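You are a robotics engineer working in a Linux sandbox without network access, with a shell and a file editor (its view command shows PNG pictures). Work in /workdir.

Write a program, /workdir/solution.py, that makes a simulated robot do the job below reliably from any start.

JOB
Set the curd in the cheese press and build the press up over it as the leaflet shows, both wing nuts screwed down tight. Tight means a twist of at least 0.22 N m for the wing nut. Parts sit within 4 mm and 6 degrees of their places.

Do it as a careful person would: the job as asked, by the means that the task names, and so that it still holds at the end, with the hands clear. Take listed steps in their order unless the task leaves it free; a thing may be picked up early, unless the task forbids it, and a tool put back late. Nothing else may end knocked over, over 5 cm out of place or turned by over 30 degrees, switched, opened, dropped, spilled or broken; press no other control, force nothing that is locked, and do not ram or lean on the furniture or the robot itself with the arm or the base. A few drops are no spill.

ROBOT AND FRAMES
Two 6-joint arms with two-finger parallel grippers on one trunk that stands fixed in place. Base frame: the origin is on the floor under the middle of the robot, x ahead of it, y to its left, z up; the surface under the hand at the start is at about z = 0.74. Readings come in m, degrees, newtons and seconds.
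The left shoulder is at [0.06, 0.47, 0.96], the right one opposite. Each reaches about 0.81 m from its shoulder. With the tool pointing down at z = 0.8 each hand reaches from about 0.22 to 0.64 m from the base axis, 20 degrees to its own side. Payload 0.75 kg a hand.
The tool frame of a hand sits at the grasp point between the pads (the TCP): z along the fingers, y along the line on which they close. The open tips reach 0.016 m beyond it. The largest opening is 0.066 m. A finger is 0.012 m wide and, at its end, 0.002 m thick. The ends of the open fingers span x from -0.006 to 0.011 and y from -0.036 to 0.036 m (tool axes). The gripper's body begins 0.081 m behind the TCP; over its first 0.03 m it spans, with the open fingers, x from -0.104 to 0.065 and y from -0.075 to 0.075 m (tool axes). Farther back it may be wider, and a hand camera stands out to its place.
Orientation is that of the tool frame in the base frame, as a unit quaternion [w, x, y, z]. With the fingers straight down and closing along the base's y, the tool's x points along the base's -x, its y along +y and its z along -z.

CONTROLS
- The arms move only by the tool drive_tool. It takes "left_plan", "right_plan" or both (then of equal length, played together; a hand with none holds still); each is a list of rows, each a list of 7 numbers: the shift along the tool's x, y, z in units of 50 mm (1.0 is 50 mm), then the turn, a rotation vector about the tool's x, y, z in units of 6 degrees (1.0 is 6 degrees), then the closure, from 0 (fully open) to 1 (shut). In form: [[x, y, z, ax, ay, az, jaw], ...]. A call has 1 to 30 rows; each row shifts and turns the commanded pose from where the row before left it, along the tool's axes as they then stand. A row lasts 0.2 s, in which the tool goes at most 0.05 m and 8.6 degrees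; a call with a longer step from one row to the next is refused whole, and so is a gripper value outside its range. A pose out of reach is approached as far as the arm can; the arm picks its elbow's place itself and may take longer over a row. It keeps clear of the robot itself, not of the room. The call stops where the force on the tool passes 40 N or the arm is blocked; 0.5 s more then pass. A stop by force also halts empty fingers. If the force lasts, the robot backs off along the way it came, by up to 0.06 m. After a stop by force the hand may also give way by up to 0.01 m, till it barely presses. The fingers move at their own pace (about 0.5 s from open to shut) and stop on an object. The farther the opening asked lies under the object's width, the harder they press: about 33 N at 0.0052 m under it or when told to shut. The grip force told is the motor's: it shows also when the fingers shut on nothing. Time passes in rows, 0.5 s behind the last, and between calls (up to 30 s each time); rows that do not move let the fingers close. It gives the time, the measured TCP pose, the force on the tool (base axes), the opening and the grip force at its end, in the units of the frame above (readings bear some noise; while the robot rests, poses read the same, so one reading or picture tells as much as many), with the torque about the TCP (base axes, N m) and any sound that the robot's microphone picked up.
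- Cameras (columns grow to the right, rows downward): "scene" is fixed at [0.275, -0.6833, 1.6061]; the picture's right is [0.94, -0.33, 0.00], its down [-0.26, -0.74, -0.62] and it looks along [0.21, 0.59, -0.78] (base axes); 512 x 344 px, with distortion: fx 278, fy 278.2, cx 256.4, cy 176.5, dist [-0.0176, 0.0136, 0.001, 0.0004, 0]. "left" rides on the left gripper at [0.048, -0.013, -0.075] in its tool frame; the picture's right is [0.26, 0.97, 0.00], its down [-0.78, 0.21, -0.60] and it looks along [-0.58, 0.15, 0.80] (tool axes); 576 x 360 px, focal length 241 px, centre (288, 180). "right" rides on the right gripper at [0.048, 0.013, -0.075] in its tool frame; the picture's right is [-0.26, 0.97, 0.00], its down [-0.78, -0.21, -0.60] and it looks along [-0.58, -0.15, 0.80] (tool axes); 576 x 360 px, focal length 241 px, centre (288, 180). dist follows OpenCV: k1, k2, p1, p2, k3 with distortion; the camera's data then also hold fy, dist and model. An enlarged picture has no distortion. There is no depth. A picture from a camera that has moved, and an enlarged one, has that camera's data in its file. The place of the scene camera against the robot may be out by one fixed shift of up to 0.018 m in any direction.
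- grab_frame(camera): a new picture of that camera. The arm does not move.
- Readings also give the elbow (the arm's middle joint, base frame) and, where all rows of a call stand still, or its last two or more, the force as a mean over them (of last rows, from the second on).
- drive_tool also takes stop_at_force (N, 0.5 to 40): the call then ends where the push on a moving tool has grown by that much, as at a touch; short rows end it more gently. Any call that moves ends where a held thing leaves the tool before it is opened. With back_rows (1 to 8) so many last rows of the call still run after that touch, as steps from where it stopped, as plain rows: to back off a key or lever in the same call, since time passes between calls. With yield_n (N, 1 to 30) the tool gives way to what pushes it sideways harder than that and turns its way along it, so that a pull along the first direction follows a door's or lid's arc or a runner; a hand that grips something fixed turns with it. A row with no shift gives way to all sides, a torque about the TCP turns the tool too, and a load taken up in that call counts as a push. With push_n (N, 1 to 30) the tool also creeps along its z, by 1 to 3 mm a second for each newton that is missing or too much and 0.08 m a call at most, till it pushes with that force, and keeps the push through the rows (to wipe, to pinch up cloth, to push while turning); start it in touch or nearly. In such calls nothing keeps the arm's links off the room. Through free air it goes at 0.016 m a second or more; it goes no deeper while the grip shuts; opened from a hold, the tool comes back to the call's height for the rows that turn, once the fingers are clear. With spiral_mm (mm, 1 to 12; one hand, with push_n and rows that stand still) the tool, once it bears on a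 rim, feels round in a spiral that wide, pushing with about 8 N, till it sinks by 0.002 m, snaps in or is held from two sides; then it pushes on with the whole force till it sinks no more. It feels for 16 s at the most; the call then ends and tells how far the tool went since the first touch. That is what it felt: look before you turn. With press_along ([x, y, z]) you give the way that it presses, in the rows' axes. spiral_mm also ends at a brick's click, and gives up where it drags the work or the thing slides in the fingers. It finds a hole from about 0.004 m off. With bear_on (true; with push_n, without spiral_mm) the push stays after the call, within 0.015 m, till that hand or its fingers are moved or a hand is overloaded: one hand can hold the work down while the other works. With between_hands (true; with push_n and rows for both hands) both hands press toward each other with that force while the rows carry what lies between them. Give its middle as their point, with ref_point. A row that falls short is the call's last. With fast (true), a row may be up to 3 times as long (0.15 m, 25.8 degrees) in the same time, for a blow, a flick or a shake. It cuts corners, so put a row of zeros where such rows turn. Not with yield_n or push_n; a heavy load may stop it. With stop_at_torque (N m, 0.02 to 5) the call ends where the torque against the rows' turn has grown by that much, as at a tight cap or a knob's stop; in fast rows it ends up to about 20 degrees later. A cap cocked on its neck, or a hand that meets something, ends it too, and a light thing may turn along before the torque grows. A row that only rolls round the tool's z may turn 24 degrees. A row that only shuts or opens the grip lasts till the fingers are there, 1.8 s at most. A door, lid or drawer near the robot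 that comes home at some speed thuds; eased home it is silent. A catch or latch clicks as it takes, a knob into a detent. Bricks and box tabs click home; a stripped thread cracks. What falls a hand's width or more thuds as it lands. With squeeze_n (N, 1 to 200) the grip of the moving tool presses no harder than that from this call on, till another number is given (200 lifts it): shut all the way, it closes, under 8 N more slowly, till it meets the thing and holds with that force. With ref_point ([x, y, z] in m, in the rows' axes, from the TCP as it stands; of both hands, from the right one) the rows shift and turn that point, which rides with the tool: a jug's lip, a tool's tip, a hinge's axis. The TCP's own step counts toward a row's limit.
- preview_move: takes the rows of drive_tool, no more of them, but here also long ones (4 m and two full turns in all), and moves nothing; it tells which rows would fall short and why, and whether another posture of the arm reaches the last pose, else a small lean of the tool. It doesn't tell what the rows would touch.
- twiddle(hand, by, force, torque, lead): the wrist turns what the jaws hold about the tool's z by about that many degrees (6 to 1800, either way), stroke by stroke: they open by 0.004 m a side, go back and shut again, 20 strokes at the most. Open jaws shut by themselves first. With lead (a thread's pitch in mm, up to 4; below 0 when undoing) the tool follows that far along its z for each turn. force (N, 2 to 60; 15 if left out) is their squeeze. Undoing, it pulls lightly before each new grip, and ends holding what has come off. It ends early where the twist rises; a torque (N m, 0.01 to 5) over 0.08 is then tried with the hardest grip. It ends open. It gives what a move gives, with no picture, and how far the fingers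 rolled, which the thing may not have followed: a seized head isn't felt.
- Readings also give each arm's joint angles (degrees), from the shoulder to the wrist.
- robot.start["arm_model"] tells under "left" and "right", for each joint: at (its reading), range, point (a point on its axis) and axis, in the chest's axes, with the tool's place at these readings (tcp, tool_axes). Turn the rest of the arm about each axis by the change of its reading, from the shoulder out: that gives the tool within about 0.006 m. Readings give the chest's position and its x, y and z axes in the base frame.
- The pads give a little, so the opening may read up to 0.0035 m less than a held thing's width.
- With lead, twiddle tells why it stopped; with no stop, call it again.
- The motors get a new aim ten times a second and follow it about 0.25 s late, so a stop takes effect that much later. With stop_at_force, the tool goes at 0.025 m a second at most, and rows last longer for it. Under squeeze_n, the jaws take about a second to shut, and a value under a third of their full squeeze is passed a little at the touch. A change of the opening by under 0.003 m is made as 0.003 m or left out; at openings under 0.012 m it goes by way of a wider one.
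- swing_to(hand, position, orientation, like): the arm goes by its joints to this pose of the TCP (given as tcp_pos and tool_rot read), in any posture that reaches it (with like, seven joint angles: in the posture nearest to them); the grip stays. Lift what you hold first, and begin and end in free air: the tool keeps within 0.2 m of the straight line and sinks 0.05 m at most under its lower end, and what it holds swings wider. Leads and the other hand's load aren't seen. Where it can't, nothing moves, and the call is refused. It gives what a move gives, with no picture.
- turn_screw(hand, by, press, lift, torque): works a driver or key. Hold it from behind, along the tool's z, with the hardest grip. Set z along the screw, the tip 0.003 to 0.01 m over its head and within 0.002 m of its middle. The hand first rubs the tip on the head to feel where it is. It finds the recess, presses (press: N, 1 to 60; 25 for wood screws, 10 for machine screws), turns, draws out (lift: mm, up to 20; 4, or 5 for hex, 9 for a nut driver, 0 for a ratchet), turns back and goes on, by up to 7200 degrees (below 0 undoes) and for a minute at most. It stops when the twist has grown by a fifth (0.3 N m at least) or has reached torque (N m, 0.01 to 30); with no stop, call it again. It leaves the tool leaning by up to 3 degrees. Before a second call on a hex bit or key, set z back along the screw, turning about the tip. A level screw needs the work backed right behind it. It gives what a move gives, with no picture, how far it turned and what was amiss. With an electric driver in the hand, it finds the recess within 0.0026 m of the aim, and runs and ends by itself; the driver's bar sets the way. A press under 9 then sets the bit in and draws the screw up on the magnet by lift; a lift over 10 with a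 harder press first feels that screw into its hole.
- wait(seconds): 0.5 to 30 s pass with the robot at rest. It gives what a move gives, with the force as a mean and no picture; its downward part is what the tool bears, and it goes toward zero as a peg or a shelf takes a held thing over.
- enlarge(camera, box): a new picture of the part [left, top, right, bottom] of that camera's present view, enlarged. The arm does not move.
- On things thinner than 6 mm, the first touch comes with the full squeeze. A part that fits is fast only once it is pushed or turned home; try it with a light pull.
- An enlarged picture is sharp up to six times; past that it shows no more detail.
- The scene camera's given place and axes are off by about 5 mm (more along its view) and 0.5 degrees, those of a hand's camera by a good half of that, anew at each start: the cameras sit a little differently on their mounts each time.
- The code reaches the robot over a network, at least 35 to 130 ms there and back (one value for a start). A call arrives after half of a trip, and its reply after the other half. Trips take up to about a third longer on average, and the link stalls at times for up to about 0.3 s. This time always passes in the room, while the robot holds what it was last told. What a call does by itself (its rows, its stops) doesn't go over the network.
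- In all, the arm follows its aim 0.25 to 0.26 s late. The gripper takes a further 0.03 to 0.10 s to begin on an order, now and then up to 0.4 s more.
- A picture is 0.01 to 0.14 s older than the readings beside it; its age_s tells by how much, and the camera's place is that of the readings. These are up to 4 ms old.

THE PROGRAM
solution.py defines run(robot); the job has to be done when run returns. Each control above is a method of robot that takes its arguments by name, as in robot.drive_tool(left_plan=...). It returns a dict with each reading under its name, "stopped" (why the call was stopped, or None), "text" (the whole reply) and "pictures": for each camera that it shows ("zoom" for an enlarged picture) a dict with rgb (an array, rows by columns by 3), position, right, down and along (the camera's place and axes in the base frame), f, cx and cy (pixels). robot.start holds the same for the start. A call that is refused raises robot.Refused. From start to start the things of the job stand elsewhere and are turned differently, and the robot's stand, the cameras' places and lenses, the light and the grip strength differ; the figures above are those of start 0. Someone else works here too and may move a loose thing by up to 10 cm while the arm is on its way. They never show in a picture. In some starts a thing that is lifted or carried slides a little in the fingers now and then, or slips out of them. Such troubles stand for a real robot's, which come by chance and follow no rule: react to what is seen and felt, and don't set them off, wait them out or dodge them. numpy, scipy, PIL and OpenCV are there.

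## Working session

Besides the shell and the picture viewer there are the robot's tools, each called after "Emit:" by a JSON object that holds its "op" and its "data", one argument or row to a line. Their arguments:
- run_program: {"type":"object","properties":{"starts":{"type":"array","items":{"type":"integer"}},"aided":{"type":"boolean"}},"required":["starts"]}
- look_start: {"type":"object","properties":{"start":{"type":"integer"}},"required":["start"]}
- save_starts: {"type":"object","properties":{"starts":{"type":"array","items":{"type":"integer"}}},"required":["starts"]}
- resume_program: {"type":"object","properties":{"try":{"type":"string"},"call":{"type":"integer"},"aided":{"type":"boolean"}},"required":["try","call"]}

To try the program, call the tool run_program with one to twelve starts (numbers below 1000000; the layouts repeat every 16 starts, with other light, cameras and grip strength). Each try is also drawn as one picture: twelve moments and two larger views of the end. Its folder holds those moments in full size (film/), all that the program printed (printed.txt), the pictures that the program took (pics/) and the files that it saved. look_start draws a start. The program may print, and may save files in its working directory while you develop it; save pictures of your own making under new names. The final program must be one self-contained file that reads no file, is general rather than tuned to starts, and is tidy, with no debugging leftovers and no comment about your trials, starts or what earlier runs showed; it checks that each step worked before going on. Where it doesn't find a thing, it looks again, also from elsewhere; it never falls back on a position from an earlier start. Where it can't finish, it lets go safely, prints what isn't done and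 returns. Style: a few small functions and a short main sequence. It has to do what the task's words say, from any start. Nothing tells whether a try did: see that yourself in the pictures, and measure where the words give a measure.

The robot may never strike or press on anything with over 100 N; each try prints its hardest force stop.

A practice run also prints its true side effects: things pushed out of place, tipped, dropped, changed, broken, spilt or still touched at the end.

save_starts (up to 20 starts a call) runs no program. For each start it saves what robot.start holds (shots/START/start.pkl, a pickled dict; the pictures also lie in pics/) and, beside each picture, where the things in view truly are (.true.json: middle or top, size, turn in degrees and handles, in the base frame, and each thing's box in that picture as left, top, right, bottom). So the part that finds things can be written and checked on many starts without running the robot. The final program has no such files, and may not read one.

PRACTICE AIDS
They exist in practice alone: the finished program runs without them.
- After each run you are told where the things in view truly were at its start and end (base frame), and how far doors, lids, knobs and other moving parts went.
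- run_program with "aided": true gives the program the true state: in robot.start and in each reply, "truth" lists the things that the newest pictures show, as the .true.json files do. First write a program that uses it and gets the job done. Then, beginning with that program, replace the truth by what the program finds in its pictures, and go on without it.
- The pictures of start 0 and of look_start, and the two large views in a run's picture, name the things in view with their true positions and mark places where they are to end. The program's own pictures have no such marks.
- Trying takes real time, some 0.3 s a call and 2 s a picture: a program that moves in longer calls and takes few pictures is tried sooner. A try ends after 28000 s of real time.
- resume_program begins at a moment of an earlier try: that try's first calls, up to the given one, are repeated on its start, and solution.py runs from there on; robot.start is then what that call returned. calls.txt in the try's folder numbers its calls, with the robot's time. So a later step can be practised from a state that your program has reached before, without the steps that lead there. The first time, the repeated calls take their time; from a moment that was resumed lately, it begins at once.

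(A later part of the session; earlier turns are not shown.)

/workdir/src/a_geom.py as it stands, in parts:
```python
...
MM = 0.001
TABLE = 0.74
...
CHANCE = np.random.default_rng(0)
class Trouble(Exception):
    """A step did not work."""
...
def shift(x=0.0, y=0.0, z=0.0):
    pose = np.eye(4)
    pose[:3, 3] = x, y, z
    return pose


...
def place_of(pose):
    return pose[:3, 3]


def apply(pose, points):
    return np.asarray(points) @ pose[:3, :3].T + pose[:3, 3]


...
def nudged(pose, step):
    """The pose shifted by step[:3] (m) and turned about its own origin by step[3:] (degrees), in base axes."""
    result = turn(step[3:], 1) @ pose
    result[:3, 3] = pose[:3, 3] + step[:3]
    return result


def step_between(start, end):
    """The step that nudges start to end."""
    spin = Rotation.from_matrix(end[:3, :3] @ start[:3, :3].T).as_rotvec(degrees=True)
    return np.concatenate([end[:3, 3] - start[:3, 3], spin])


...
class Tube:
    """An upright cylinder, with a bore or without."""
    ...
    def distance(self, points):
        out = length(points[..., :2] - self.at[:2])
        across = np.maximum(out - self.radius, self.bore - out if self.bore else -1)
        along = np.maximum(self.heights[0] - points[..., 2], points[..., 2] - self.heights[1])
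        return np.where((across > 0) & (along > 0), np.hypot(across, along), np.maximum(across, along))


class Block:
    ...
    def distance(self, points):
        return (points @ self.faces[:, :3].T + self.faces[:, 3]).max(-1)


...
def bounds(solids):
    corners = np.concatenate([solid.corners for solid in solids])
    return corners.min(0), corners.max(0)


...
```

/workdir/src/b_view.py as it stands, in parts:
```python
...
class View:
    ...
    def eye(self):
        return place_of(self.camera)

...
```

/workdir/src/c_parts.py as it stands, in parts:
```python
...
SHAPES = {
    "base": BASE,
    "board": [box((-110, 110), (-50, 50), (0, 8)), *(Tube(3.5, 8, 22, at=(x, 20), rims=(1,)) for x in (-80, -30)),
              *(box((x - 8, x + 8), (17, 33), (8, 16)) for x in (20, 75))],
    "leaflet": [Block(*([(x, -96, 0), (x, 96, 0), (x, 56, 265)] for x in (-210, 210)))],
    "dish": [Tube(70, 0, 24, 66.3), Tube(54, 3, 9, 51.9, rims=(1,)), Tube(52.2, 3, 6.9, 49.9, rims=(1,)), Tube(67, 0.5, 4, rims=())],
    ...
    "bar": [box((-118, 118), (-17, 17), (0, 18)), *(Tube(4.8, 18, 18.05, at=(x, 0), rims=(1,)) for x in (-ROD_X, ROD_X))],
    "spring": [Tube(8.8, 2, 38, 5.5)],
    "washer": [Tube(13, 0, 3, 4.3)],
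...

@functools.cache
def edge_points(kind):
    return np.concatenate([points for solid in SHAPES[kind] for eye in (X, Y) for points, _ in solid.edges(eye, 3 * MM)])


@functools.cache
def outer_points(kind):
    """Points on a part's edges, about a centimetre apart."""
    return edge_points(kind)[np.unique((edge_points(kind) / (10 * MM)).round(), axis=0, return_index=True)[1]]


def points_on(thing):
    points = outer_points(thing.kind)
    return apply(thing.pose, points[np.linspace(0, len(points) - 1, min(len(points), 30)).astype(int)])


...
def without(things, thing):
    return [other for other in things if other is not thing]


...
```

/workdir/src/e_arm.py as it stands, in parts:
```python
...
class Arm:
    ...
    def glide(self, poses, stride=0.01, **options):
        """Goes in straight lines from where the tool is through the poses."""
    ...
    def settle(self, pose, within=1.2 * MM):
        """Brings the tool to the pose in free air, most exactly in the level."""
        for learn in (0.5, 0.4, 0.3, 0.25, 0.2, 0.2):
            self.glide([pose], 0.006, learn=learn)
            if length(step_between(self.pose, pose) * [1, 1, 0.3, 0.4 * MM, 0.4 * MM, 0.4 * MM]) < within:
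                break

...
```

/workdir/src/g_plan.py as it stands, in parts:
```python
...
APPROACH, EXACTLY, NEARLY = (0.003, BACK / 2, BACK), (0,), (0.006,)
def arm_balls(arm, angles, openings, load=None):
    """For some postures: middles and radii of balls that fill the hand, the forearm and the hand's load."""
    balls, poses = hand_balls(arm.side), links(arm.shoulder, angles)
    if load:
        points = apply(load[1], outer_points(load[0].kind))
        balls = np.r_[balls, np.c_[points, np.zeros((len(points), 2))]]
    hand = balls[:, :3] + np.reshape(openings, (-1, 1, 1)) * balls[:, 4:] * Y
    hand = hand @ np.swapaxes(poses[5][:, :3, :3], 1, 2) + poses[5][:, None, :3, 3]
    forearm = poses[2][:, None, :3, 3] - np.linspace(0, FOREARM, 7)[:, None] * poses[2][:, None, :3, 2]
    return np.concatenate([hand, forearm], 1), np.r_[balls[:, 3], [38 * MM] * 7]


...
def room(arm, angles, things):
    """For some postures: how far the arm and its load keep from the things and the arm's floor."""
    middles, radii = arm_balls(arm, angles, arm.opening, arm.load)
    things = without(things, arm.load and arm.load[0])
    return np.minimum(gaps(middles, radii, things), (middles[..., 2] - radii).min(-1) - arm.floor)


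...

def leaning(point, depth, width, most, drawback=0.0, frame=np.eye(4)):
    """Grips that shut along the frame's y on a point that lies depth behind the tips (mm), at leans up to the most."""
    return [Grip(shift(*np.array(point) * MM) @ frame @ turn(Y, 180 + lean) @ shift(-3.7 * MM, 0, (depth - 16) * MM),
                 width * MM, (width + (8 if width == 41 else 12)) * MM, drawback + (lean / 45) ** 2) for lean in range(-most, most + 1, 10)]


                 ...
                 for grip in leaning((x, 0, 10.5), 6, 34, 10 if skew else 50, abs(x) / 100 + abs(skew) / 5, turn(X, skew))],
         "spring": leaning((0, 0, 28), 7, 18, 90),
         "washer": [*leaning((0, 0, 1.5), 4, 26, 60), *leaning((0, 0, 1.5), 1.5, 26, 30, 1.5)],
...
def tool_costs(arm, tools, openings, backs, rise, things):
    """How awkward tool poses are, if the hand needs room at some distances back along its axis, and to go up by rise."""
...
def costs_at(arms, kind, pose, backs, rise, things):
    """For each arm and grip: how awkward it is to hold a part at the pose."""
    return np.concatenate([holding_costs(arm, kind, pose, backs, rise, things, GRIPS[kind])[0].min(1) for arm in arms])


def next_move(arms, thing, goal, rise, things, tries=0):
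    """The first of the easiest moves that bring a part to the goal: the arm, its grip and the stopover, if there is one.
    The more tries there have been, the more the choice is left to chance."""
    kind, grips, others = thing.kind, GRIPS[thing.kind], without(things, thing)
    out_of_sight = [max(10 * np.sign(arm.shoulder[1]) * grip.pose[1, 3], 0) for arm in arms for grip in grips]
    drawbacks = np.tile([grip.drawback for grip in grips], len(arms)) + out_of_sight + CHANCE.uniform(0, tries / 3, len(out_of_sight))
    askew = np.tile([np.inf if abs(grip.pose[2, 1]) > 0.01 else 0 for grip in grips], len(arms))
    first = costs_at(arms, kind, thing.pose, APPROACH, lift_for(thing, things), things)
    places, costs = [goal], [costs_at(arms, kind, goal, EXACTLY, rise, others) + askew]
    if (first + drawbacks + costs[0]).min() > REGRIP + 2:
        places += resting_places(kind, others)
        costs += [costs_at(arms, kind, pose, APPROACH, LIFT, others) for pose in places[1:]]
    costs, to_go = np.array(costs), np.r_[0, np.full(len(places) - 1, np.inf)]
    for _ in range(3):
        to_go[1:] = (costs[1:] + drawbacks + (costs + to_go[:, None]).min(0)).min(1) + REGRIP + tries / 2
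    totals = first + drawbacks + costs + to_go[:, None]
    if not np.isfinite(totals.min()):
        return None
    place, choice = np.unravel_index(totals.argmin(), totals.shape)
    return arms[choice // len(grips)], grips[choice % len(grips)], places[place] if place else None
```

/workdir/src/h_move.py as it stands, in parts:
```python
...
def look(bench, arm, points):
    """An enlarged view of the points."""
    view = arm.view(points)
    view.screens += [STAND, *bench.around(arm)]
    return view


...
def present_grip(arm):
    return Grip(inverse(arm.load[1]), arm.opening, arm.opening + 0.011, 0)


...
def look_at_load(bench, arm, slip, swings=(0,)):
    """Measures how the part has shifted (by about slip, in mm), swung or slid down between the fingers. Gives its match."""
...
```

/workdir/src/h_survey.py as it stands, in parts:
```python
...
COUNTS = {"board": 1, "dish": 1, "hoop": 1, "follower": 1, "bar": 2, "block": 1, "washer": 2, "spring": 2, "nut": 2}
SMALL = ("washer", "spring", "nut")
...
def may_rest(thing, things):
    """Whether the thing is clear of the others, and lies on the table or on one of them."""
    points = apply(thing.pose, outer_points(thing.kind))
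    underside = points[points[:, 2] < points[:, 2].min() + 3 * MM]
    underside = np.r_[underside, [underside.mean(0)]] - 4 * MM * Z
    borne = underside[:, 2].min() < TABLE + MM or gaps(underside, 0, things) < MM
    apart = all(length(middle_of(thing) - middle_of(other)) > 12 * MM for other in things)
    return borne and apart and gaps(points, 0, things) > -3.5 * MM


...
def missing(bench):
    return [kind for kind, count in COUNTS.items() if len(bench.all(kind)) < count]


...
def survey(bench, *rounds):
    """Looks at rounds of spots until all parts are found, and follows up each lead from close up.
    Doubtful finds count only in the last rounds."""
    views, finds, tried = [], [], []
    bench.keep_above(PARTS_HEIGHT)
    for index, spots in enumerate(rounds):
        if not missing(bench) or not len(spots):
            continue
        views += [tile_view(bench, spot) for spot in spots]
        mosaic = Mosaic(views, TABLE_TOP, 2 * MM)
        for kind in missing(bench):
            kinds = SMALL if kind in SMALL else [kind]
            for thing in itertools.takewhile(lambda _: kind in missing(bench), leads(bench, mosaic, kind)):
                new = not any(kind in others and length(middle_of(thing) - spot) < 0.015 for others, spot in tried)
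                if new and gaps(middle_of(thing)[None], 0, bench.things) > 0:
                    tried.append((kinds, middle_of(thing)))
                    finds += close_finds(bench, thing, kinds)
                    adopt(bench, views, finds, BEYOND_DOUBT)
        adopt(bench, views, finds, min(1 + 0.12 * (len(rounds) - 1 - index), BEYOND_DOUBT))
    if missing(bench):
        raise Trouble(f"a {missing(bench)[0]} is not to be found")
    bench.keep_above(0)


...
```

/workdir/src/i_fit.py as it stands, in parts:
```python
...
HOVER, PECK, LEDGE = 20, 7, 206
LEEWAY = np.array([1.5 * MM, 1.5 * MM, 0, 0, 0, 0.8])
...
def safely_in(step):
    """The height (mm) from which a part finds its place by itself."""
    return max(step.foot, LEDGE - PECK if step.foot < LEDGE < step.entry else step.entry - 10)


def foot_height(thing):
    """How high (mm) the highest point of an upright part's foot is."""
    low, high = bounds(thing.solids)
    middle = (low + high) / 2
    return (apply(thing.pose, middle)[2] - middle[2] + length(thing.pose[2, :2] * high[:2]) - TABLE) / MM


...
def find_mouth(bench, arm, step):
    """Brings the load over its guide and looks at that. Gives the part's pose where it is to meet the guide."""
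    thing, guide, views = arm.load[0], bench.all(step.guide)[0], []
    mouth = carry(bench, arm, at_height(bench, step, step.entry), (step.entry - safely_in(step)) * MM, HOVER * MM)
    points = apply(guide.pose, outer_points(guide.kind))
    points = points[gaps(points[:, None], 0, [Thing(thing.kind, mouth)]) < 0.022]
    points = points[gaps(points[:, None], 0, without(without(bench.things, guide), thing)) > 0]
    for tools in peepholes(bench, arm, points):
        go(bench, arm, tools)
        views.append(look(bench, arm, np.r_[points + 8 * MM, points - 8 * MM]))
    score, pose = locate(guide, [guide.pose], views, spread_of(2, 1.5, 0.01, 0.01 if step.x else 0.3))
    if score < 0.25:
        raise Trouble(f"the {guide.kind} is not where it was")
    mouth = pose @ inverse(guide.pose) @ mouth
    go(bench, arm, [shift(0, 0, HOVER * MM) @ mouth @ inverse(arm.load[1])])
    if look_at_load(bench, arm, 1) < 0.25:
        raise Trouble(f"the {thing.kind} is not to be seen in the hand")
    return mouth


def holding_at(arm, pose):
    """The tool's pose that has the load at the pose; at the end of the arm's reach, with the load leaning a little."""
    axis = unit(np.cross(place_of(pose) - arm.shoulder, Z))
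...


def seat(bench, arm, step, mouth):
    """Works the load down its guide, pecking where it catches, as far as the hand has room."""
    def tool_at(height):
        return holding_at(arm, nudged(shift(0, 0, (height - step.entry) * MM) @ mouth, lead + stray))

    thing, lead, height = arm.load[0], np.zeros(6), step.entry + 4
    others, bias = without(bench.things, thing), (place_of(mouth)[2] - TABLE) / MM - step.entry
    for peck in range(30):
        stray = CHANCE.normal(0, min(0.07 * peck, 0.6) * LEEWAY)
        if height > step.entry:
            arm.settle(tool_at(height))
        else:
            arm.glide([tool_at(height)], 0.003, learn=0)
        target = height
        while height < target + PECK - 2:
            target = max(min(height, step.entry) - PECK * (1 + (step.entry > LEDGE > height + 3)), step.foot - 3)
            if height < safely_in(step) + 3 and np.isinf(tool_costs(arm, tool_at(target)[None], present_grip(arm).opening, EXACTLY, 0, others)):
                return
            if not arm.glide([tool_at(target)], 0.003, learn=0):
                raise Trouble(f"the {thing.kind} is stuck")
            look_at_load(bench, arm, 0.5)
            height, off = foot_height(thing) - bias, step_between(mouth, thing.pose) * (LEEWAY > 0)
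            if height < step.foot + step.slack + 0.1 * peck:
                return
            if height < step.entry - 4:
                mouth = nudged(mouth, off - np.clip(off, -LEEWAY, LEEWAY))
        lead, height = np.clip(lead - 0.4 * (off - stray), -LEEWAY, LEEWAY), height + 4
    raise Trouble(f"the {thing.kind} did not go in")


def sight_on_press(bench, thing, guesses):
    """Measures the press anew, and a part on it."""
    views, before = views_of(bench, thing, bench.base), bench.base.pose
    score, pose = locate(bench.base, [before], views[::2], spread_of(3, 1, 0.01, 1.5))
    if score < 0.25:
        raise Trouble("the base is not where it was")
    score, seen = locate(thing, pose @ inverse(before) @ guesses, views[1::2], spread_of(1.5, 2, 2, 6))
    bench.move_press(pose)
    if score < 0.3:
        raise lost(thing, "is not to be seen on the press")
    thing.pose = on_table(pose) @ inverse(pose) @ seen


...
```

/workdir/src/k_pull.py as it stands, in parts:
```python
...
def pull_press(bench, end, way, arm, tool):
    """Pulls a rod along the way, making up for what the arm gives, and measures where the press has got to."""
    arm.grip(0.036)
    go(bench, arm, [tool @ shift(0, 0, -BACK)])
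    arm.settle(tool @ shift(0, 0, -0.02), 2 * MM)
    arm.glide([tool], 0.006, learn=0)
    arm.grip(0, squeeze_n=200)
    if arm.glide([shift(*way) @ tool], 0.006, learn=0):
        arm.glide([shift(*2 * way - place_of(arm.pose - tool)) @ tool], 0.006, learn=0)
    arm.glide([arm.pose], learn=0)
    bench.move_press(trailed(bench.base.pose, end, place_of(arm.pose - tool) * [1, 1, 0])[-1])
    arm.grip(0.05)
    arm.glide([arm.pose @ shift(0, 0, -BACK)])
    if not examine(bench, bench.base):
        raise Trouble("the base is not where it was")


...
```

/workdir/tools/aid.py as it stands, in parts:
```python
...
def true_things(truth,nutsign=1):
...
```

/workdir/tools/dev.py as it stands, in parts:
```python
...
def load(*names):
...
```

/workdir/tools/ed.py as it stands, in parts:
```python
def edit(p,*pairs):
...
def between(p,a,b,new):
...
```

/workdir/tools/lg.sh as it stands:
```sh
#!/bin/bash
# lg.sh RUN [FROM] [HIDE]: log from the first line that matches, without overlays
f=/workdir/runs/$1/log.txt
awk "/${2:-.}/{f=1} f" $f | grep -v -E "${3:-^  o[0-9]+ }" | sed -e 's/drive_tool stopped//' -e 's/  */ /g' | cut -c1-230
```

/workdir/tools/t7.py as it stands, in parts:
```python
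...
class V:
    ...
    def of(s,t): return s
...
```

```bash
cd /workdir; for r in runs/031_start*; do echo "== $r"; grep -E "^PLAN|TROUBLE|  sink|^END|CAP" $r/log.txt | awk '/^PLAN/{if(p)print p, "sinks", n; p=$2" "$(NF-8)" "$0; p=$0; n=0; next} /sink/{n++; next} {if(p)print p, "sinks", n; p=""; print}' | sed -e 's/  */ /g' -e 's/PLAN \([a-z]*\) .* \(left\|right\) lean \([-0-9]*\).* \(final\|via\).* sinks/\1 \2 \3 \4/' -e 's/ call.*//' | tr '\n' ';' | cut -c1-1500; echo; done
```

```text
== runs/031_start0

== runs/031_start10
dish left 0 final 0;TROUBLE the dish slipped out of the fingers;TROUBLE a dish is not to be found;TROUBLE a dish is not to be found;TROUBLE a dish is not to be found;TROUBLE a dish is not to be found;TROUBLE a dish is not to be found;TROUBLE a dish is not to be found;TROUBLE a dish is not to be found;END [823] t 4238;

== runs/031_start12

== runs/031_start13
TROUBLE a spring is not to be found;TROUBLE a spring is not to be found;TROUBLE a nut is not to be found;TROUBLE a nut is not to be found;TROUBLE a nut is not to be found;TROUBLE a nut is not to be found;TROUBLE a nut is not to be found;TROUBLE a nut is not to be found;END [1053] t 5534;

== runs/031_start14
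dish left 0 final 2;hoop left 10 final 1;follower left 0 final 3;block left 0 final 3;bar right 0 via 0;bar left 0 final 27;spring left 0 final 0;TROUBLE the spring is not where it was;spring left 10 final 8;spring left 10 final 60;TROUBLE the spring did not go in;spring left 10 final 9;bar right 0 via 0;bar left 0 final 23;washer right 50 final 30;TROUBLE the washer did not go in;washer left 0 final 3;washer right 50 final 5;nut right 90 via 0;nut right 80 final 0;TROUBLE the right arm was stopped on its way;nut right 90 final 0;TROUBLE the base is not where it was;nut right 70 final 0;TROUBLE the nut was missed by the fingers;nut left 80 final 1;nut right 90 via 0;nut right 50 final 2;CAP reached;END [1726] t 6502;

== runs/031_start15
dish left 0 final 0;TROUBLE the base is not where it was;dish right 0 final 1;hoop left 40 final 0;TROUBLE the left arm was stopped on its way;hoop right 20 final 0;TROUBLE the right arm was stopped on its way;hoop right 20 final 0;TROUBLE the right arm was stopped on its way;TROUBLE the right arm cannot go straight there;hoop right 20 final 1;follower left 20 final 0;TROUBLE the follower slipped out of the fingers;follower left 20 final 4;block left 20 final 4;bar right 30 final 30;TROUBLE the bar did not go in;bar right 30 final 16;spring left 20 final 0;TROUBLE the spring is not where it was;spring right 30 via 0;spring left 20 final 11;spring right 10 final 66;TROUBLE the spring is not to be seen on the press;TROUBLE a spring is not to be found;TROUBLE a spring is not to be found;TROUBLE a spring is not to be found;TROUBLE a spring is not to be found;spring right 10 final 0;TROUBLE the spring is not where it was;TROUBLE a spring is not to be found;TROUBLE a spring is not to be found;END [1756] t 6376;

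== runs/031_start2

== runs/031_start3
dish left 0 final 1;hoop left 0 final 1;follower left 0 final 4;block left 0 final 3;bar right 30 final 11;spring left 0 final 0;TROUBLE the spring is not where it was;spring left 0 final 27;spring right 20 final 39;bar right 30 final 53;TROUBLE the bar did not go in;bar right 30 final 21;washer right 50 final 5;washer right 10 final 2;nut right 90 final 7;nut right 80 final 1;END [1387] t 5769;

== runs/031_start4
dish left 0 final 0;TROUBLE the dish slipped out of the fingers;dish right 0 final 1;hoop left 30 final 1;follower left 10 final 4;block left 0 final 2;bar right 20 final 0;TROUBLE the base is not where it was;bar right 20 final 21;spring left 40 final 21;TROUBLE the left arm cannot go straight there;spring left 10 final 27;spring right 10 final 58;TROUBLE the spring did not go in;spring right 0 final 9;bar right 20 final 7;washer right 40 final 2;washer right 0 final 0;TROUBLE the washer is not where it was;TROUBLE a washer is not to be found;TROUBLE a washer is not to be found;TROUBLE a washer is not to be found;TROUBLE a washer is not to be found;TROUBLE a washer is not to be found;TROUBLE a washer is not to be found;TROUBLE a washer is not to be found;END [1693] t 5729;

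== runs/031_start7
TROUBLE a nut is not to be found;dish left 0 final 2;hoop left 40 final 9;follower left 10 final 7;block left 10 final 2;bar left 20 final 10;spring right 60 final 13;spring right 20 final 8;bar right 40 final 11;washer right 60 final 0;TROUBLE the washer is not where it was;washer right 50 final 31;TROUBLE the washer did not go in;washer left 10 final 4;washer right 20 final 3;nut right 90 via 0;nut left 80 final 0;TROUBLE the base is not where it was;nut left 80 final 1;TROUBLE the nut slipped out of the fingers;TROUBLE the nut is not to be seen on the press;TROUBLE a nut is not to be found;TROUBLE a nut is not to be found;TROUBLE a nut is not to be found;TROUBLE a nut is not to be found;TROUBLE a nut is not to be found;TROUBLE a nut is not to be found;END [1713] t 6446;

== runs/031_start8
TROUBLE a nut is not to be found;TROUBLE a nut is not to be found;TROUBLE a nut is not to be found;dish left 0 final 0;TROUBLE the base is not where it was;dish left 10 final 0;TROUBLE the dish slipped out of the fingers;TROUBLE a dish is not to be found;TROUBLE a dish is not to be found;TROUBLE a dish is not to be found;TROUBLE a dish is not to be found;TROUBLE a dish is not to be found;TROUBLE a dish is not to be found;END [1073] t 5011;

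== runs/031_start9
TROUBLE the press's base or the leaflet is not to be found;TROUBLE the press's base or the leaflet is not to be found;TROUBLE the press's base or the leaflet is not to be found;TROUBLE the press's base or the leaflet is not to be found;TROUBLE the press's base or the leaflet is not to be found;TROUBLE the press's base or the leaflet is not to be found;TROUBLE the press's base or the leaflet is not to be found;
```

```bash
cd /workdir; f(){ tools/lg.sh $1 | awk -v k="$2" -v n=$3 '/^PLAN/{ if($2==k) c++; on=($2==k && c==n)} on' | grep -v picked | sed -e 's/ call.*//' -e 's/\[ /[/g' | cut -c1-130; }; f 031_start3 bar 2 | head -60; f 031_start14 spring 3 | head -40;  f 031_start7 washer 2 | head -16
```

```text
PLAN bar [281. -269. 1.] tilt 1 yaw 94 right lean 30 [8. 0. 17.] final
 mouth [-0.98 -1.97 -0.37] q [49. 48. 39. 19. 72. 140.]
 sink 230.1 [0.01 0.25 0.8 -0.18 -0.28] F [5.4 6.5 2.3] m 0.61 o194
 sink 222.4 [-0.68 0.32 -0.01 0.09 0.09] F [-11. -13.2 -3.7] m 0.62 o195
 sink 220.9 [-0.03 0.37 0.02 -0.11 0.21] F [3.5 2.6 5.6] m 0.57 o196
 sink 221.4 [0.14 0.55 0.1 -0.18 -0.11] F [10. 11. 2.4] m 0.61 o197
 sink 218.4 [0.01 0.33 -0.71 0.08 0.1 ] F [0.9 0.8 4.3] m 0.54 o198
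 sink 212.4 [0.1 0.42 -0.65 0.33 0.02] F [11.7 12.3 1.5] m 0.55 o199
 sink 206.8 [0.51 0.34 -0.58 0.3 -0.22] F [10.5 12.3 2. ] m 0.61 o200
 sink 207.4 [0.65 -0.09 -2.17 0.4 -0.28] F [7.8 8.7 4.5] m 0.59 o201
 sink 207.8 [0.25 0.18 -1.34 0.22 -0.03] F [9.5 9.2 3.3] m 0.61 o202
 sink 207.2 [0.54 0.06 -1.79 0.44 -0.28] F [8.1 8.8 3.7] m 0.59 o203
 sink 206.9 [0.38 0.34 -0.74 0.36 -0.06] F [8.2 9.1 2.2] m 0.61 o204
 sink 206.5 [0.35 0.4 -1.54 0.53 -0.03] F [5.5 4.5 4. ] m 0.59 o205
 sink 208.0 [-0.23 0.79 0.29 0.15 0.44] F [8.5 5.6 3. ] m 0.60 o206
 sink 207.5 [-0.3 0.7 0.35 0.06 0.45] F [8. 4.6 3.4] m 0.60 o207
 sink 211.3 [0.12 0.91 0.62 -0.01 0.05] F [7.7 4.6 3.4] m 0.59 o208
 sink 213.4 [-1.28 0.72 -0.22 0.14 -0.23] F [7.5 6.8 1.7] m 0.60 o209
 sink 215.5 [-0.32 1.06 0.26 -0.13 0.1 ] F [5. 2.5 1.2] m 0.58 o210
 sink 216.0 [-0.26 0.85 0.2 0.04 -0.09] F [9.3 8.9 0. ] m 0.60 o211
 sink 213.8 [0.17 0.74 0.65 -0.15 -0.03] F [9.5 9. 0.5] m 0.59 o212
 sink 213.2 [-0.05 0.97 0.76 -0.1 -0.15] F [0.9 -0.3 1.7] m 0.61 o213
 sink 218.3 [-0.06 1.15 0.15 -0.05 0.26] F [-0.1 -2.2 5.5] m 0.60 o214
 sink 218.2 [0.48 0.74 0.12 0.05 -0.13] F [9.4 9.9 1. ] m 0.61 o215
 sink 214.3 [-0.05 0.24 0.24 0.15 -0.41] F [10.6 10.8 -0.2] m 0.60 o216
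 sink 214.5 [0.21 0.62 0.52 0. -0.51] F [7.7 8. 0.9] m 0.60 o217
 sink 218.1 [-0.44 0.58 0.41 0.59 0.4 ] F [6. 7.7 2.9] m 0.60 o218
 sink 217.5 [-0.92 -0.08 0.18 0.13 0.21] F [9.6 9.5 1. ] m 0.59 o219
 sink 215.6 [-0.36 -0.09 0.15 0.07 -0.11] F [8.5 8. 1. ] m 0.60 o220
 sink 216.6 [-0.06 1.11 0.5 0.4 0.42] F [-1.8 -4.5 2.8] m 0.60 o221
 sink 213.8 [0.38 0.74 0.24 0.11 0.11] F [8.9 5.8 3.2] m 0.58 o222
 sink 213.9 [0.36 0.84 0.25 0.18 0.2 ] F [-2.1 -3.2 2.6] m 0.59 o223
 sink 216.9 [-0.38 0.83 0.43 -0.05 -0.88] F [8.4 6.9 2.2] m 0.61 o224
 sink 220.9 [-0.09 0.03 0.46 -0.15 0.3 ] F [3.6 2.5 2.8] m 0.62 o225
 sink 223.1 [-0.09 0.81 0.22 0.07 -0.34] F [6.9 7.7 2.2] m 0.62 o226
 sink 228.6 [-0.16 0.7 0.48 0.06 0.42] F [4.2 5.1 0.9] m 0.59 o227
 sink 226.2 [-0.35 -0.91 0.21 0.27 -0.62] F [11.2 12.3 0.9] m 0.62 o228
 sink 226.4 [-0.39 -0.02 0.51 0.11 -0.25] F [7.7 8.7 0.6] m 0.59 o229
 sink 232.7 [-0.04 0.26 0.62 -0.03 -0.08] F [4.2 4.6 0.5] m 0.60 o230
 sink 234.4 [1.64 0.17 1.32 -0.13 -1.5 ] F [7.6 7.5 3.5] m 0.60 o231
 sink 232.5 [-0.3 0.73 -0.33 -0.22 0.37] F [0.3 1.5 5. ] m 0.57 o232
 sink 233.9 [1.56 0.18 0.22 -0.31 0.18] F [0.9 0.9 1.5] m 0.57 o233
 sink 232.7 [0.19 0.71 0.34 -0.3 0.03] F [0.8 1.8 3. ] m 0.59 o234
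 sink 234.2 [1.22 0.92 0.29 -0.55 -0.19] F [-1.7 -1.3 2.1] m 0.59 o235
 sink 229.8 [-0.45 -1.24 -0.71 -0.26 0.32] F [-3.8 -3.2 -0.2] m 0.55 o236
 sink 225.4 [0.09 -1.31 -0.07 -0.09 0.1 ] F [10.9 11.9 0.2] m 0.59 o237
 sink 220.4 [-0.95 -1.23 0.03 0.14 0.05] F [12.2 12.8 0.8] m 0.57 o238
 sink 221.9 [0.12 -0.13 0.72 -0.14 0.15] F [3.3 3.4 2.6] m 0.56 o239
 sink 222.6 [-0.29 -1.26 0.58 -0.14 -0.71] F [11.3 13.2 0.3] m 0.59 o240
 sink 216.4 [-0.66 -1.29 0.2 0.01 -0.63] F [-6.2 -6.1 -0.7] m 0.58 o241
 sink 214.9 [-0.14 -0.65 0.31 -0.41 -0.66] F [5.1 5.3 2.4] m 0.57 o242
 sink 217.2 [-0.32 0.62 0.18 0.18 0.52] F [1.1 2.2 3.5] m 0.56 o243
 sink 218.5 [-0.15 0.1 0.47 0.1 -0.53] F [9.3 9.9 0.9] m 0.58 o244
 sink 218.4 [0.2 0.12 0.54 -0.1 -0.31] F [2.2 4.4 0.1] m 0.58 o245
 sink 221.7 [-0.15 0.39 0.7 -0.23 -0.3 ] F [4.5 5.1 1. ] m 0.60 o246
TROUBLE the bar did not go in
 examined bar True [339. -380. 1.] tilt 0 yaw 0 moved [-1. 0. 1.]
 examined base True [404. 32. -0.] tilt 0 yaw 87 moved [-0. 0. -0.]
SURVEY errors leaflet ?, board 2, bar 128, washer 1, washer 2, nut 1, nut 2
PLAN spring [258. -14. -1.] tilt 1 yaw 0 left lean 10 [2. 0. 38.] final
 mouth [-1.33 1.43 0.26] q [-43. 45. 35. 1. 92. -5.]
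 sink 229.8 [-0.28 -0.85 -0.62 -0.53 -0.31] F [11.5 -11.1 4.4] m 0.63 o155
 sink 229.4 [-0.15 -0.52 -0.63 -0.52 -0.18] F [-9.8 8.1 1. ] m 0.65 o156
 sink 229.5 [-0.35 1.06 -0.29 -0.14 0.32] F [6. -5.9 11.9] m 0.65 o157
 sink 229.7 [0.25 0.63 -1.15 -1.02 0.42] F [6.3 -5.2 12.6] m 0.62 o158
 sink 229.5 [0.64 1.46 -0.36 -0.19 0.15] F [6.1 -4.9 8.7] m 0.62 o159
 sink 229.5 [0.74 1.31 -0.75 -0.29 0.14] F [-7.5 7.6 2.3] m 0.60 o160
 sink 228.6 [0.93 0.55 0.17 -0.52 -0.2 ] F [6.8 -7.2 11.4] m 0.62 o161
 sink 229.0 [1.64 0.03 -1.17 -1.74 -0.05] F [6.2 -6.1 12.9] m 0.60 o162
 sink 229.0 [-0.93 -0.22 0.28 0.77 -0.19] F [7.2 -6.5 11.2] m 0.63 o163
 sink 229.5 [0.05 -1.02 -1.76 -2.09 -0.2 ] F [10.6 -9.9 6.8] m 0.60 o164
 sink 228.1 [-0.17 -0.79 0.49 -0.45 -0.07] F [7.2 -7.7 11.4] m 0.61 o165
 sink 228.5 [0.08 -0.72 -0.14 -1. 0.25] F [11.3 -11. 6.3] m 0.62 o166
 sink 228.3 [1.29 1.67 -0.17 -0.3 0.3 ] F [7.7 -6. 10.8] m 0.62 o167
 sink 228.3 [1.47 1.53 -0.73 -0.77 0.13] F [6.6 -5.8 12.6] m 0.62 o168
 sink 228.2 [0.15 1.66 -0.47 -0.34 0.17] F [2.7 -3.3 7.2] m 0.62 o169
 sink 228.3 [0.78 1.19 -0.55 -0.67 0.03] F [-0.1 1. 6.2] m 0.63 o170
 sink 228.5 [-1.16 -0.94 -0.36 -0.06 0.64] F [7.8 -6.5 10.9] m 0.62 o171
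 sink 228.5 [-0.8 -1.12 -0.61 -0.76 0.64] F [6.4 -5.3 13. ] m 0.60 o172
 sink 228.2 [-1.56 -1.25 -0.32 -0.24 -0.83] F [4.3 -4.1 9.1] m 0.60 o173
 sink 228.2 [-1.06 -1.6 -0.53 -0.57 -0.82] F [4. -4.8 11.9] m 0.61 o174
 sink 228.3 [1.08 -0.01 -0.39 -0.55 -0.92] F [7.2 -6.2 12.2] m 0.60 o175
 sink 228.4 [1.06 -0. -0.67 -0.66 -1.19] F [5.9 -5.5 12.8] m 0.61 o176
 sink 228.2 [-1.09 0.85 -0.3 -0.32 -0.57] F [-3.8 2.6 4.8] m 0.64 o177
 sink 228.2 [1.29 -1.41 -0.89 -0.77 -0.61] F [-1. 2.3 4.7] m 0.62 o178
 sink 228.2 [-1.48 0.74 -0.3 -0.32 -0.7 ] F [-3.2 3.4 4.1] m 0.63 o179
 sink 228.3 [-0.56 -0.34 -0.81 -0.82 -0.69] F [3.8 -0.9 8. ] m 0.63 o180
 sink 228.5 [-1.09 -0.71 -0.35 -0.22 -0.54] F [7.4 -5.7 10.1] m 0.63 o181
 sink 228.5 [-0.69 -0.98 -0.6 -0.61 -0.54] F [6. -4.7 14.1] m 0.63 o182
 sink 228.4 [-2.67 1.06 -0.27 -0.33 -0.54] F [7. -6.7 11.7] m 0.63 o183
 sink 228.4 [-2.27 0.91 -0.49 -0.65 -0.54] F [5.9 -4.7 13.4] m 0.62 o184
 sink 228.2 [-1.82 0.31 -0.23 -0.15 0.08] F [7.1 -6.1 12.3] m 0.60 o185
 sink 228.3 [-1.53 -0.05 -0.75 -0.58 0.07] F [5.1 -3.7 13.2] m 0.61 o186
 sink 228.3 [-1.55 0.08 -0.22 -0.37 -0.54] F [8. -6.3 12. ] m 0.60 o187
 sink 228.3 [-1.34 -0.35 -0.7 -0.7 -0.55] F [5.8 -4.9 13.8] m 0.61 o188
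 sink 228.4 [-1.56 -0.48 -0.3 -0.26 -0.29] F [3.7 -2.8 9.8] m 0.59 o189
 sink 228.5 [-1.31 -0.74 -0.67 -0.62 -0.34] F [7.9 -6. 13.3] m 0.60 o190
 sink 228.2 [-2.65 -0.03 -0.35 -0.15 -0.46] F [7.9 -6. 9.4] m 0.60 o191
 sink 228.2 [-2.22 -0.15 -0.67 -0.77 -0.34] F [7.2 -4.9 12.6] m 0.60 o192
PLAN washer [547. -249. 15.] tilt 3 yaw -0 right lean 50 [12. 0. 6.] final
 mouth [0.13 -2.03 1.73] q [61. 72. 6. -12. 63. -164.]
 sink 233.3 [-7.3 5.96 0.98 -0.72 1.13] F [2.2 16.6 7.1] m 0.75 o192
 sink 232.7 [-0.8 1.69 1.83 -1.73 -0.13] F [-17.1 -13.8 0.6] m 0.67 o193
 sink 231.6 [-0.65 1.94 1.34 -1. -0.2 ] F [-15.3 -14.7 0.2] m 0.72 o194
 sink 234.3 [10.05 -8.1 0.97 -1.09 -1.33] F [-14. -16.1 0.1] m 0.64 o195
 sink 234.8 [5.76 -2. 0.14 0.07 -0.92] F [3. 2.4 4. ] m 0.66 o196
 sink 235.0 [-1.22 0.48 0.34 -0.72 0.24] F [8.7 12.1 1.5] m 0.64 o197
 sink 235.1 [-1.41 0.95 1.08 -0.85 -0.16] F [3.4 6.6 0.1] m 0.64 o198
 sink 235.0 [1.65 2.31 2.27 -2.14 0.86] F [10.4 18.3 3.6] m 0.62 o199
 sink 235.4 [0.55 1.81 2.15 -1.42 -0.18] F [-9.2 -16.7 -0.4] m 0.65 o200
 sink 235.0 [-1.23 0.79 2.23 -2.16 -0.24] F [-8.4 -15.6 0. ] m 0.66 o201
 sink 235.3 [-0.02 -1.4 3.25 -2.37 0.32] F [0.2 0.3 -4.1] m 0.69 o202
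 sink 235.4 [1.43 3.11 3.23 -2.26 0.06] F [-8.3 -15.1 0.4] m 0.61 o203
 sink 235.4 [-0.06 -0.18 2.88 -2. -0.71] F [-9.9 -16.1 -1.7] m 0.66 o204
 sink 235.5 [2.04 0.93 3.52 -2.82 0.67] F [7.1 12.7 7.2] m 0.68 o205
```

```bash
cd /workdir; for r in 3 4 7 14 15; do echo "== $r"; tools/lg.sh 031_start$r | awk '/^PLAN/{printf "\n%s %s: ", $2, $0 ~ /right/ ? "R":"L"; on=($2=="spring"||$2=="bar"||$2=="nut"||$2=="washer")} on&&/^ mouth/{sub(/.*q /,""); printf "%s ", $0} on&&/^ sink/{printf "%.0f ", $2} on&&/sighted/{printf "=> %s ", $4}' | grep -E "^(spring|bar|washer|nut).*\[" ; done
```

```text
== 3
bar R: [ 49. 47. 41. 18. 70. 140.] 228 224 218 210 207 204 201 191 180 171 160 => 137.7 
spring L: [-45. 39. 46. 0. 96. 3.] 228 224 219 214 208 205 204 204 204 204 204 205 205 204 205 204 204 204 205 204 204 203 198 190 180 171 161 => 153.3 
spring R: [50. 41. 41. 2. 89. -7.] 229 228 227 221 215 215 214 214 215 214 214 213 214 212 212 212 211 210 210 210 209 206 204 203 196 192 190 188 188 188 188 188 188 186 188 188 188 178 164 => 154.7 
bar R: [ 49. 48. 39. 19. 72. 140.] 230 222 221 221 218 212 207 207 208 207 207 206 208 208 211 213 216 216 214 213 218 218 214 214 218 218 216 217 214 214 217 221 223 229 226 226 233 234 232 234 233 234 230 225 220 222 223 216 215 217 218 218 222 
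bar R: [ 47. 42. 49. 20. 67. 136.] 235 230 227 222 218 215 212 209 208 209 209 209 207 207 212 216 216 208 206 203 198 => 196.5 
washer R: [61. 51. 41. -4. 41. 5.] 233 234 233 229 224 => 213.2 
washer R: [50. 40. 49. 1. 81. -7.] 228 219 => 214.0 
nut R: [ 75. 65. 40. -98. 65. 107.] 231 231 231 230 231 227 221 => 224.2 
nut R: [ 27. 57. 50. 77. 101. 71.] 226 => 224.0 => 224.2 => 215.9 => 223.9 => 216.0 => 216.0 => 216.9 => 215.7 
== 4
bar R: [ 55. 50. 32. 11. 82. 145.] 234 234 232 226 226 233 230 225 224 227 234 234 230 223 216 211 204 198 182 169 156 => 137.8 
spring L: [-46. 2. 111. -3. 14. 2.] 232 232 233 233 233 232 232 232 232 233 232 232 233 234 233 232 233 237 232 232 234 
spring L: [-47. 31. 59. 1. 91. -0.] 233 231 231 227 221 216 212 205 205 205 205 205 205 205 205 206 205 205 204 203 203 203 199 188 175 165 155 => 153.8 
spring R: [52. 34. 53. 2. 80. -6.] 229 229 228 228 228 228 228 229 228 229 228 228 228 228 228 228 227 228 227 228 227 227 227 227 227 227 227 227 227 227 227 227 227 227 227 228 227 227 227 227 228 227 227 227 227 227 227 227 227 227 228 228 227 227 227 228 228 228 
spring R: [ 53. 53. 21. 1. 110. -5.] 227 220 213 208 205 200 183 170 161 => 155.3 
bar R: [ 54. 49. 33. 11. 81. 145.] 232 228 221 214 210 206 200 => 197.1 
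washer R: [63. 53. 35. -4. 51. 6.] 228 222 => 213.3 
== 7
bar L: [-37. 43. 44. -16. 82. 54.] 226 219 213 207 202 190 179 166 161 153 => 137.1 
spring R: [55. 64. 17. 4. 47. -6.] 236 236 224 219 214 208 205 202 199 188 179 168 157 => 154.7 
spring R: [ 43. 48. 32. 9. 85. 149.] 228 222 214 206 201 187 175 161 => 154.0 
bar R: [ 43. 57. 26. 29. 70. 132.] 231 227 225 221 214 213 209 208 211 203 196 => 196.4 
washer R: [ 61. 72. 6. -12. 63. -164.] 233 233 232 234 235 235 235 235 235 235 235 235 235 236 235 235 236 236 236 236 236 236 242 237 236 236 235 236 238 236 238 
washer L: [-38. 36. 54. 1. 79. -5.] 235 228 223 215 => 213.3 
washer R: [48. 44. 44. -2. 72. 6.] 233 228 222 => 213.7 
nut L: [-15. 58. 47. -75. 105. -71.] 234 
== 14
bar L: [-43. 29. 65. -0. 87. -5.] 234 234 230 226 222 218 214 211 207 208 209 207 208 208 207 208 212 212 208 204 201 191 182 175 167 161 151 => 137.0 
spring L: [-44. 18. 77. -2. 97. -5.] 226 219 211 205 197 183 168 154 => 155.2 
spring L: [-43. 45. 35. 1. 92. -5.] 230 229 230 230 230 230 229 229 229 230 228 228 228 228 228 228 228 228 228 228 228 228 228 228 228 228 228 228 228 228 228 228 228 228 228 228 228 228 228 228 228 228 228 228 228 228 228 228 228 228 228 228 228 228 228 228 228 228 228 228 
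spring L: [-42. 52. 22. -0. 103. -5.] 232 226 218 210 204 197 182 167 156 => 154.3 
bar L: [-43. 29. 63. -1. 88. -6.] 228 221 213 207 207 207 207 207 207 207 207 207 207 207 206 207 207 207 207 207 207 206 201 => 196.0 
washer R: [ 67. 67. 12. 13. 53. 162.] 242 246 243 241 244 240 242 244 243 244 242 245 245 240 245 242 242 242 243 244 240 241 243 242 242 239 235 235 239 235 
washer L: [-45. 10. 90. -0. 81. -7.] 228 222 214 => 213.2 
washer R: [56. 51. 43. -5. 37. 7.] 234 229 227 225 224 => 213.9 
nut L: [-82. 20. 112. 73. 93. 46.] 227 => 222.8 
nut R: [56. 49. 44. -5. 36. 7.] 229 226 => 223.6 => 222.8 => 217.5 => 224.2 
== 15
bar R: [ 41. 53. 30. 20. 76. 134.] 235 235 235 235 236 236 235 235 235 233 234 235 234 234 235 235 235 234 235 235 235 235 234 234 235 234 234 234 234 234 
bar R: [ 39. 48. 39. 22. 74. 131.] 234 234 235 232 235 228 223 219 215 208 204 200 191 181 171 160 => 137.8 
spring L: [-41. 39. 47. -3. 73. 9.] 229 224 219 214 207 207 206 198 183 169 156 => 153.5 
spring R: [43. 46. 33. -0. 91. 2.] 230 230 229 230 229 229 229 230 229 229 229 229 229 229 229 229 229 229 229 229 229 229 229 229 229 229 229 229 228 229 229 229 229 229 229 229 229 229 229 229 229 229 229 229 229 229 229 229 229 229 229 229 229 228 229 229 229 229 224 217 209 204 199 186 174 162 
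```

```bash
cd /workdir; for r in 7 14 15; do echo "== $r"; tools/lg.sh 031_start$r | grep -E "^PULL|^PLAN|examined base|STOPPED|TROUBLE" | grep -v "to be found" | cut -c1-150 | awk '/^PLAN/{printf "%s; ", $2; next} /examined base/{if(p) print; p=0; next} /^PULL/{p=1; print ""; print; next} p{print}'; echo; done; cat tools/t7.py
```

```text
== 7
dish; hoop; follower; block; bar; spring; spring; bar; washer; washer; washer; washer; nut; nut; nut; 
== 14
dish; hoop; 
PULL [456. 35. 0.] tilt 0 yaw 162 1 [0. 0.24 0. ] left expect (array([0.42, 0.22, 0.74]), 123.59231391555913) call 234
 STOPPED call 240 stopped in row 11 (left hand): the held thing left the tool; the commanded pose is now the
 examined base True [447. 57. 0.] tilt 0 yaw 154 moved [ -4. -21. 0.] call 247

PULL [447. 57. 0.] tilt 0 yaw 154 1 [0. 0.21 0. ] left expect (array([0.41, 0.23, 0.74]), 122.51843052587428) call 248
 STOPPED call 256 stopped in row 15 (left hand): the held thing left the tool; the commanded pose is now the
 examined base True [436. 89. 0.] tilt 0 yaw 144 moved [ -1. -26. 0.] call 263

PULL [436. 89. 0.] tilt 0 yaw 144 1 [0. 0.15 0. ] left expect (array([0.41, 0.21, 0.74]), 122.75288799027676) call 264
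 STOPPED call 271 stopped in row 15 (left hand): the held thing left the tool; the commanded pose is now the
 examined base True [423. 127. 0.] tilt 0 yaw 135 moved [ -1. -27. 0.] call 280

PULL [423. 127. 0.] tilt 0 yaw 135 1 [-0.06 0.04 0. ] left expect (array([0.36, 0.17, 0.74]), 138.8530370514345) call 281
 examined base True [380. 164. 0.] tilt 0 yaw 142 moved [ 7. -4. 0.] call 295
follower; block; bar; bar; spring; spring; spring; spring; bar; bar; washer; washer; washer; nut; nut; nut; nut; nut; nut; nut; 
== 15
dish; dish; hoop; hoop; hoop; hoop; follower; follower; block; bar; bar; spring; spring; spring; spring; spring; 
# offline planner check: python3 tools/t7.py N...
from fake import *
load(); exec(open('/workdir/tools/aid.py').read())
class V:
    def __init__(s): s.screens=[]; s.camera=np.eye(4)
    def of(s,t): return s
def examine(bench,thing): views_of(bench,thing); return True
Arm.view=lambda s,p=None:V(); locate=lambda thing,guesses,*a,**k:(1,guesses[0])
_take=take; _seat=seat; _find=find_mouth
def take(bench,arm,t,grip):
    global line
    line+='%s%d'%(arm.side[0].upper(),round(180-tilt(grip.pose))); og=arm.grip
    def gr(o,**k): robot.width=grip.width-.001 if o==0 else None; og(o,**k)
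    arm.grip=gr
    try: _take(bench,arm,t,grip)
    finally: del arm.grip
    line+='(e%d) '%arm.angles[2]
def find_mouth(bench,arm,step):
    global line
    m=_find(bench,arm,step); line+='[e%d] '%arm.angles[2]; return m
def check_seat(bench,thing,step):
    views_of(bench,thing,bench.base); thing.pose=at_height(bench,step,step.foot); thing.fitted=True
play=lambda a:np.zeros(6)
def setup(n,move=None):
    global robot
    robot=Fake(n,globals()); bench=Bench(robot); bench.keep_above(TALLEST); withdraw(bench); bench.keep_above(0)
    bench.things=true_things(truth(n)); bench.base=bench.all('base')[0]; bench.base.fitted=True; bench.base.pose=on_table(bench.base.pose)
    return bench
if __name__=='__main__':
  for n in map(int,sys.argv[1:]):
    t0=time.time(); line=f'{n}: '; bench=setup(n)
    line+='far %.3f '%farther_rod(bench.base.pose)
    for step in STEPS:
        c=[t for t in bench.things if t.kind==step.kind and not t.fitted]
        if not c: continue
        line+=step.kind+':'; robot.width=None
        try:
            fit_part(bench,step); p=bench.base.pose; bring_within_reach(bench)
            if p is not bench.base.pose: line+='PULL(%.3f %.3f %.0f) '%(*place_of(bench.base.pose)[:2],heading(bench.base.pose))
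        except ZeroDivisionError: pass
        except Trouble as e:
            line+='X(%s) '%str(e)[-22:]; c[0].fitted=True; c[0].pose=at_height(bench,step,step.foot)
            for t in c: t.lost=False
            for arm in bench.arms: arm.load=None; arm.__dict__.pop('grip',None)
            withdraw(bench)
    for x in(ROD_X,-ROD_X):
        r=spanner_arm(bench.arms,apply(bench.base.pose,np.array([x,0,223])*MM)); line+='span:%s '%(r and (r[0].side[0],r[1]),)
    print(line,robot.calls,robot.rows,round(time.time()-t0),flush=True)
```

```bash
cd /workdir; export OMP_NUM_THREADS=1; cat > /tmp/e2.py <<'E'
import sys; sys.path.insert(0,'/workdir/tools')
from ed import *
edit('src/h_survey.py',('''        for kind in missing(bench):
            kinds = SMALL''','''        for kind in (kind for kind in COUNTS if kind in missing(bench)):
            kinds = SMALL'''),('underside = np.r_[underside, [underside.mean(0)]] - 4 * MM * Z','underside = np.r_[underside, [underside.mean(0)]] - 5 * MM * Z'))
edit('src/c_parts.py',('"spring": [Tube(8.8, 2, 38, 5.5)]','"spring": [Tube(8.8, 2.8, 37.2, 5.5)]'),
('def points_on(thing):','''@functools.cache
def skin_points(kind):
    """Points on a part's edges and across its underside."""
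    low, high = bounds(SHAPES[kind])
    sole = np.array(list(itertools.product(*(np.arange(low[axis], high[axis], 12 * MM) for axis in (0, 1)), [low[2]])))
    return np.r_[outer_points(kind), sole[np.min([solid.distance(sole) for solid in SHAPES[kind]], axis=0) < 1.5 * MM]]


def points_on(thing):'''))
edit('src/g_plan.py',('points = apply(load[1], outer_points(load[0].kind))','points = apply(load[1], skin_points(load[0].kind))'),
('costs_at(arms, kind, goal, EXACTLY, rise, others) + askew]','2.5 * costs_at(arms, kind, goal, EXACTLY, rise, others) + askew]'),
('"spring": leaning((0, 0, 28), 7, 18, 90),','"spring": leaning((0, 0, 28), 7, 18, 90, easiest=20),'),
('def leaning(point, depth, width, most, drawback=0.0, frame=np.eye(4)):','def leaning(point, depth, width, most, drawback=0.0, frame=np.eye(4), easiest=0):'),
('drawback + (lean / 45) ** 2) for lean in range(-most, most + 1, 10)]','drawback + ((lean - easiest) / 45) ** 2)\n            for lean in range(-most, most + 1, 10)]'))
edit('src/i_fit.py',('''        views.append(look(bench, arm, np.r_[points + 8 * MM, points - 8 * MM]))
''','''        views.append(look(bench, arm, np.r_[points + 8 * MM, points - 8 * MM]).of(thing))
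        views[-1].screens.append(copy.copy(thing))
'''))
between('src/i_fit.py','def seat(','def sight_on_press(','''def seat(bench, arm, step, mouth):
    """Works the load down its guide as far as the hand has room. Where it binds, it is pushed harder.
    Where it catches, it is lifted and tried a little off the middle of the play that it has shown."""
    def tool_at(level):
        return holding_at(arm, nudged(shift(0, 0, (level - step.entry) * MM) @ mouth, wanted + lead))

    def middle():
        return (np.min(offs[-8:], 0) + np.max(offs[-8:], 0)) / 2 if offs else 0

    thing, lead, height, offs, inside = arm.load[0], np.zeros(6), step.entry, [], False
    others, bias = without(bench.things, thing), (place_of(mouth)[2] - TABLE) / MM - step.entry
    for peck in range(30):
        wanted, push = middle() + CHANCE.normal(0, (0.7 if offs else min(0.1 * peck, 0.8 if step.kind == "bar" else 1.3)) * LEEWAY), PECK
        if inside:
            arm.glide([tool_at(height + 4)], 0.003, learn=0)
        else:
            arm.settle(tool_at(step.entry + 4))
        while push <= 4 * PECK:
            before = height if inside else min(height, step.entry)
            tool = tool_at(max(before - PECK * (step.entry > LEDGE > before + 5), step.foot + 4) - push)
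            if before < safely_in(step) + 3 and np.isinf(tool_costs(arm, tool[None], present_grip(arm).opening, EXACTLY, 0, others)):
                return
            if not arm.glide([tool], 0.003, learn=0):
                raise Trouble(f"the {thing.kind} is stuck")
            look_at_load(bench, arm, 0.5)
            height, off = foot_height(thing) - bias, step_between(mouth, thing.pose) * (LEEWAY > 0)
            if height < step.foot + step.slack + 0.1 * peck:
                return
            inside = height < step.entry - (7.5 if step.kind == "spring" else 3.5)
            lead, offs = np.clip(lead - 0.4 * (off - wanted), -LEEWAY, LEEWAY), offs + [off] * inside
            if height > before - 2.5:
                push += PECK if inside and not -4 < height - LEDGE < 2.5 else np.inf
            if inside:
                wanted = middle()
    raise Trouble(f"the {thing.kind} did not go in")


''')
edit('src/k_pull.py',('''    if arm.glide([shift(*way) @ tool], 0.006, learn=0):
        arm.glide([shift(*2 * way - place_of(arm.pose - tool)) @ tool], 0.006, learn=0)
''','''    if any(arm.opening > 3 * MM and arm.glide([shift(*way) @ tool], 0.006, learn=0) for _ in range(8)):
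        arm.glide([shift(*2 * way - place_of(arm.pose - tool)) @ tool], 0.006, learn=0)
'''))
E
python3 /tmp/e2.py; (python3 tools/t7.py 0 2 4 6 8 10 12 14 > /tmp/a0.txt 2>&1 &  python3 tools/t7.py 1 3 5 7 9 11 13 15 > /tmp/a1.txt 2>&1; wait); cat /tmp/a0.txt /tmp/a1.txt
```

```text
Traceback (most recent call last):
  File "/workdir/tools/t7.py", line 38, in <module>
    fit_part(bench,step); p=bench.base.pose; bring_within_reach(bench)
    ~~~~~~~~^^^^^^^^^^^^
  File "/workdir/src/i_fit.py", line 166, in fit_part
    seat(bench, arm, step, mouth)
    ~~~~^^^^^^^^^^^^^^^^^^^^^^^^^
  File "/workdir/src/i_fit.py", line 110, in seat
    lead, offs = np.clip(lead - 0.4 * (off - wanted), -LEEWAY, LEEWAY), offs + [off] * inside
                                                                               ~~~~~~^~~~~~~~
TypeError: can't multiply sequence by non-int of type 'numpy.bool'
Traceback (most recent call last):
  File "/workdir/tools/t7.py", line 38, in <module>
    fit_part(bench,step); p=bench.base.pose; bring_within_reach(bench)
    ~~~~~~~~^^^^^^^^^^^^
  File "/workdir/src/i_fit.py", line 166, in fit_part
    seat(bench, arm, step, mouth)
    ~~~~^^^^^^^^^^^^^^^^^^^^^^^^^
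  File "/workdir/src/i_fit.py", line 110, in seat
    lead, offs = np.clip(lead - 0.4 * (off - wanted), -LEEWAY, LEEWAY), offs + [off] * inside
                                                                               ~~~~~~^~~~~~~~
TypeError: can't multiply sequence by non-int of type 'numpy.bool'
```

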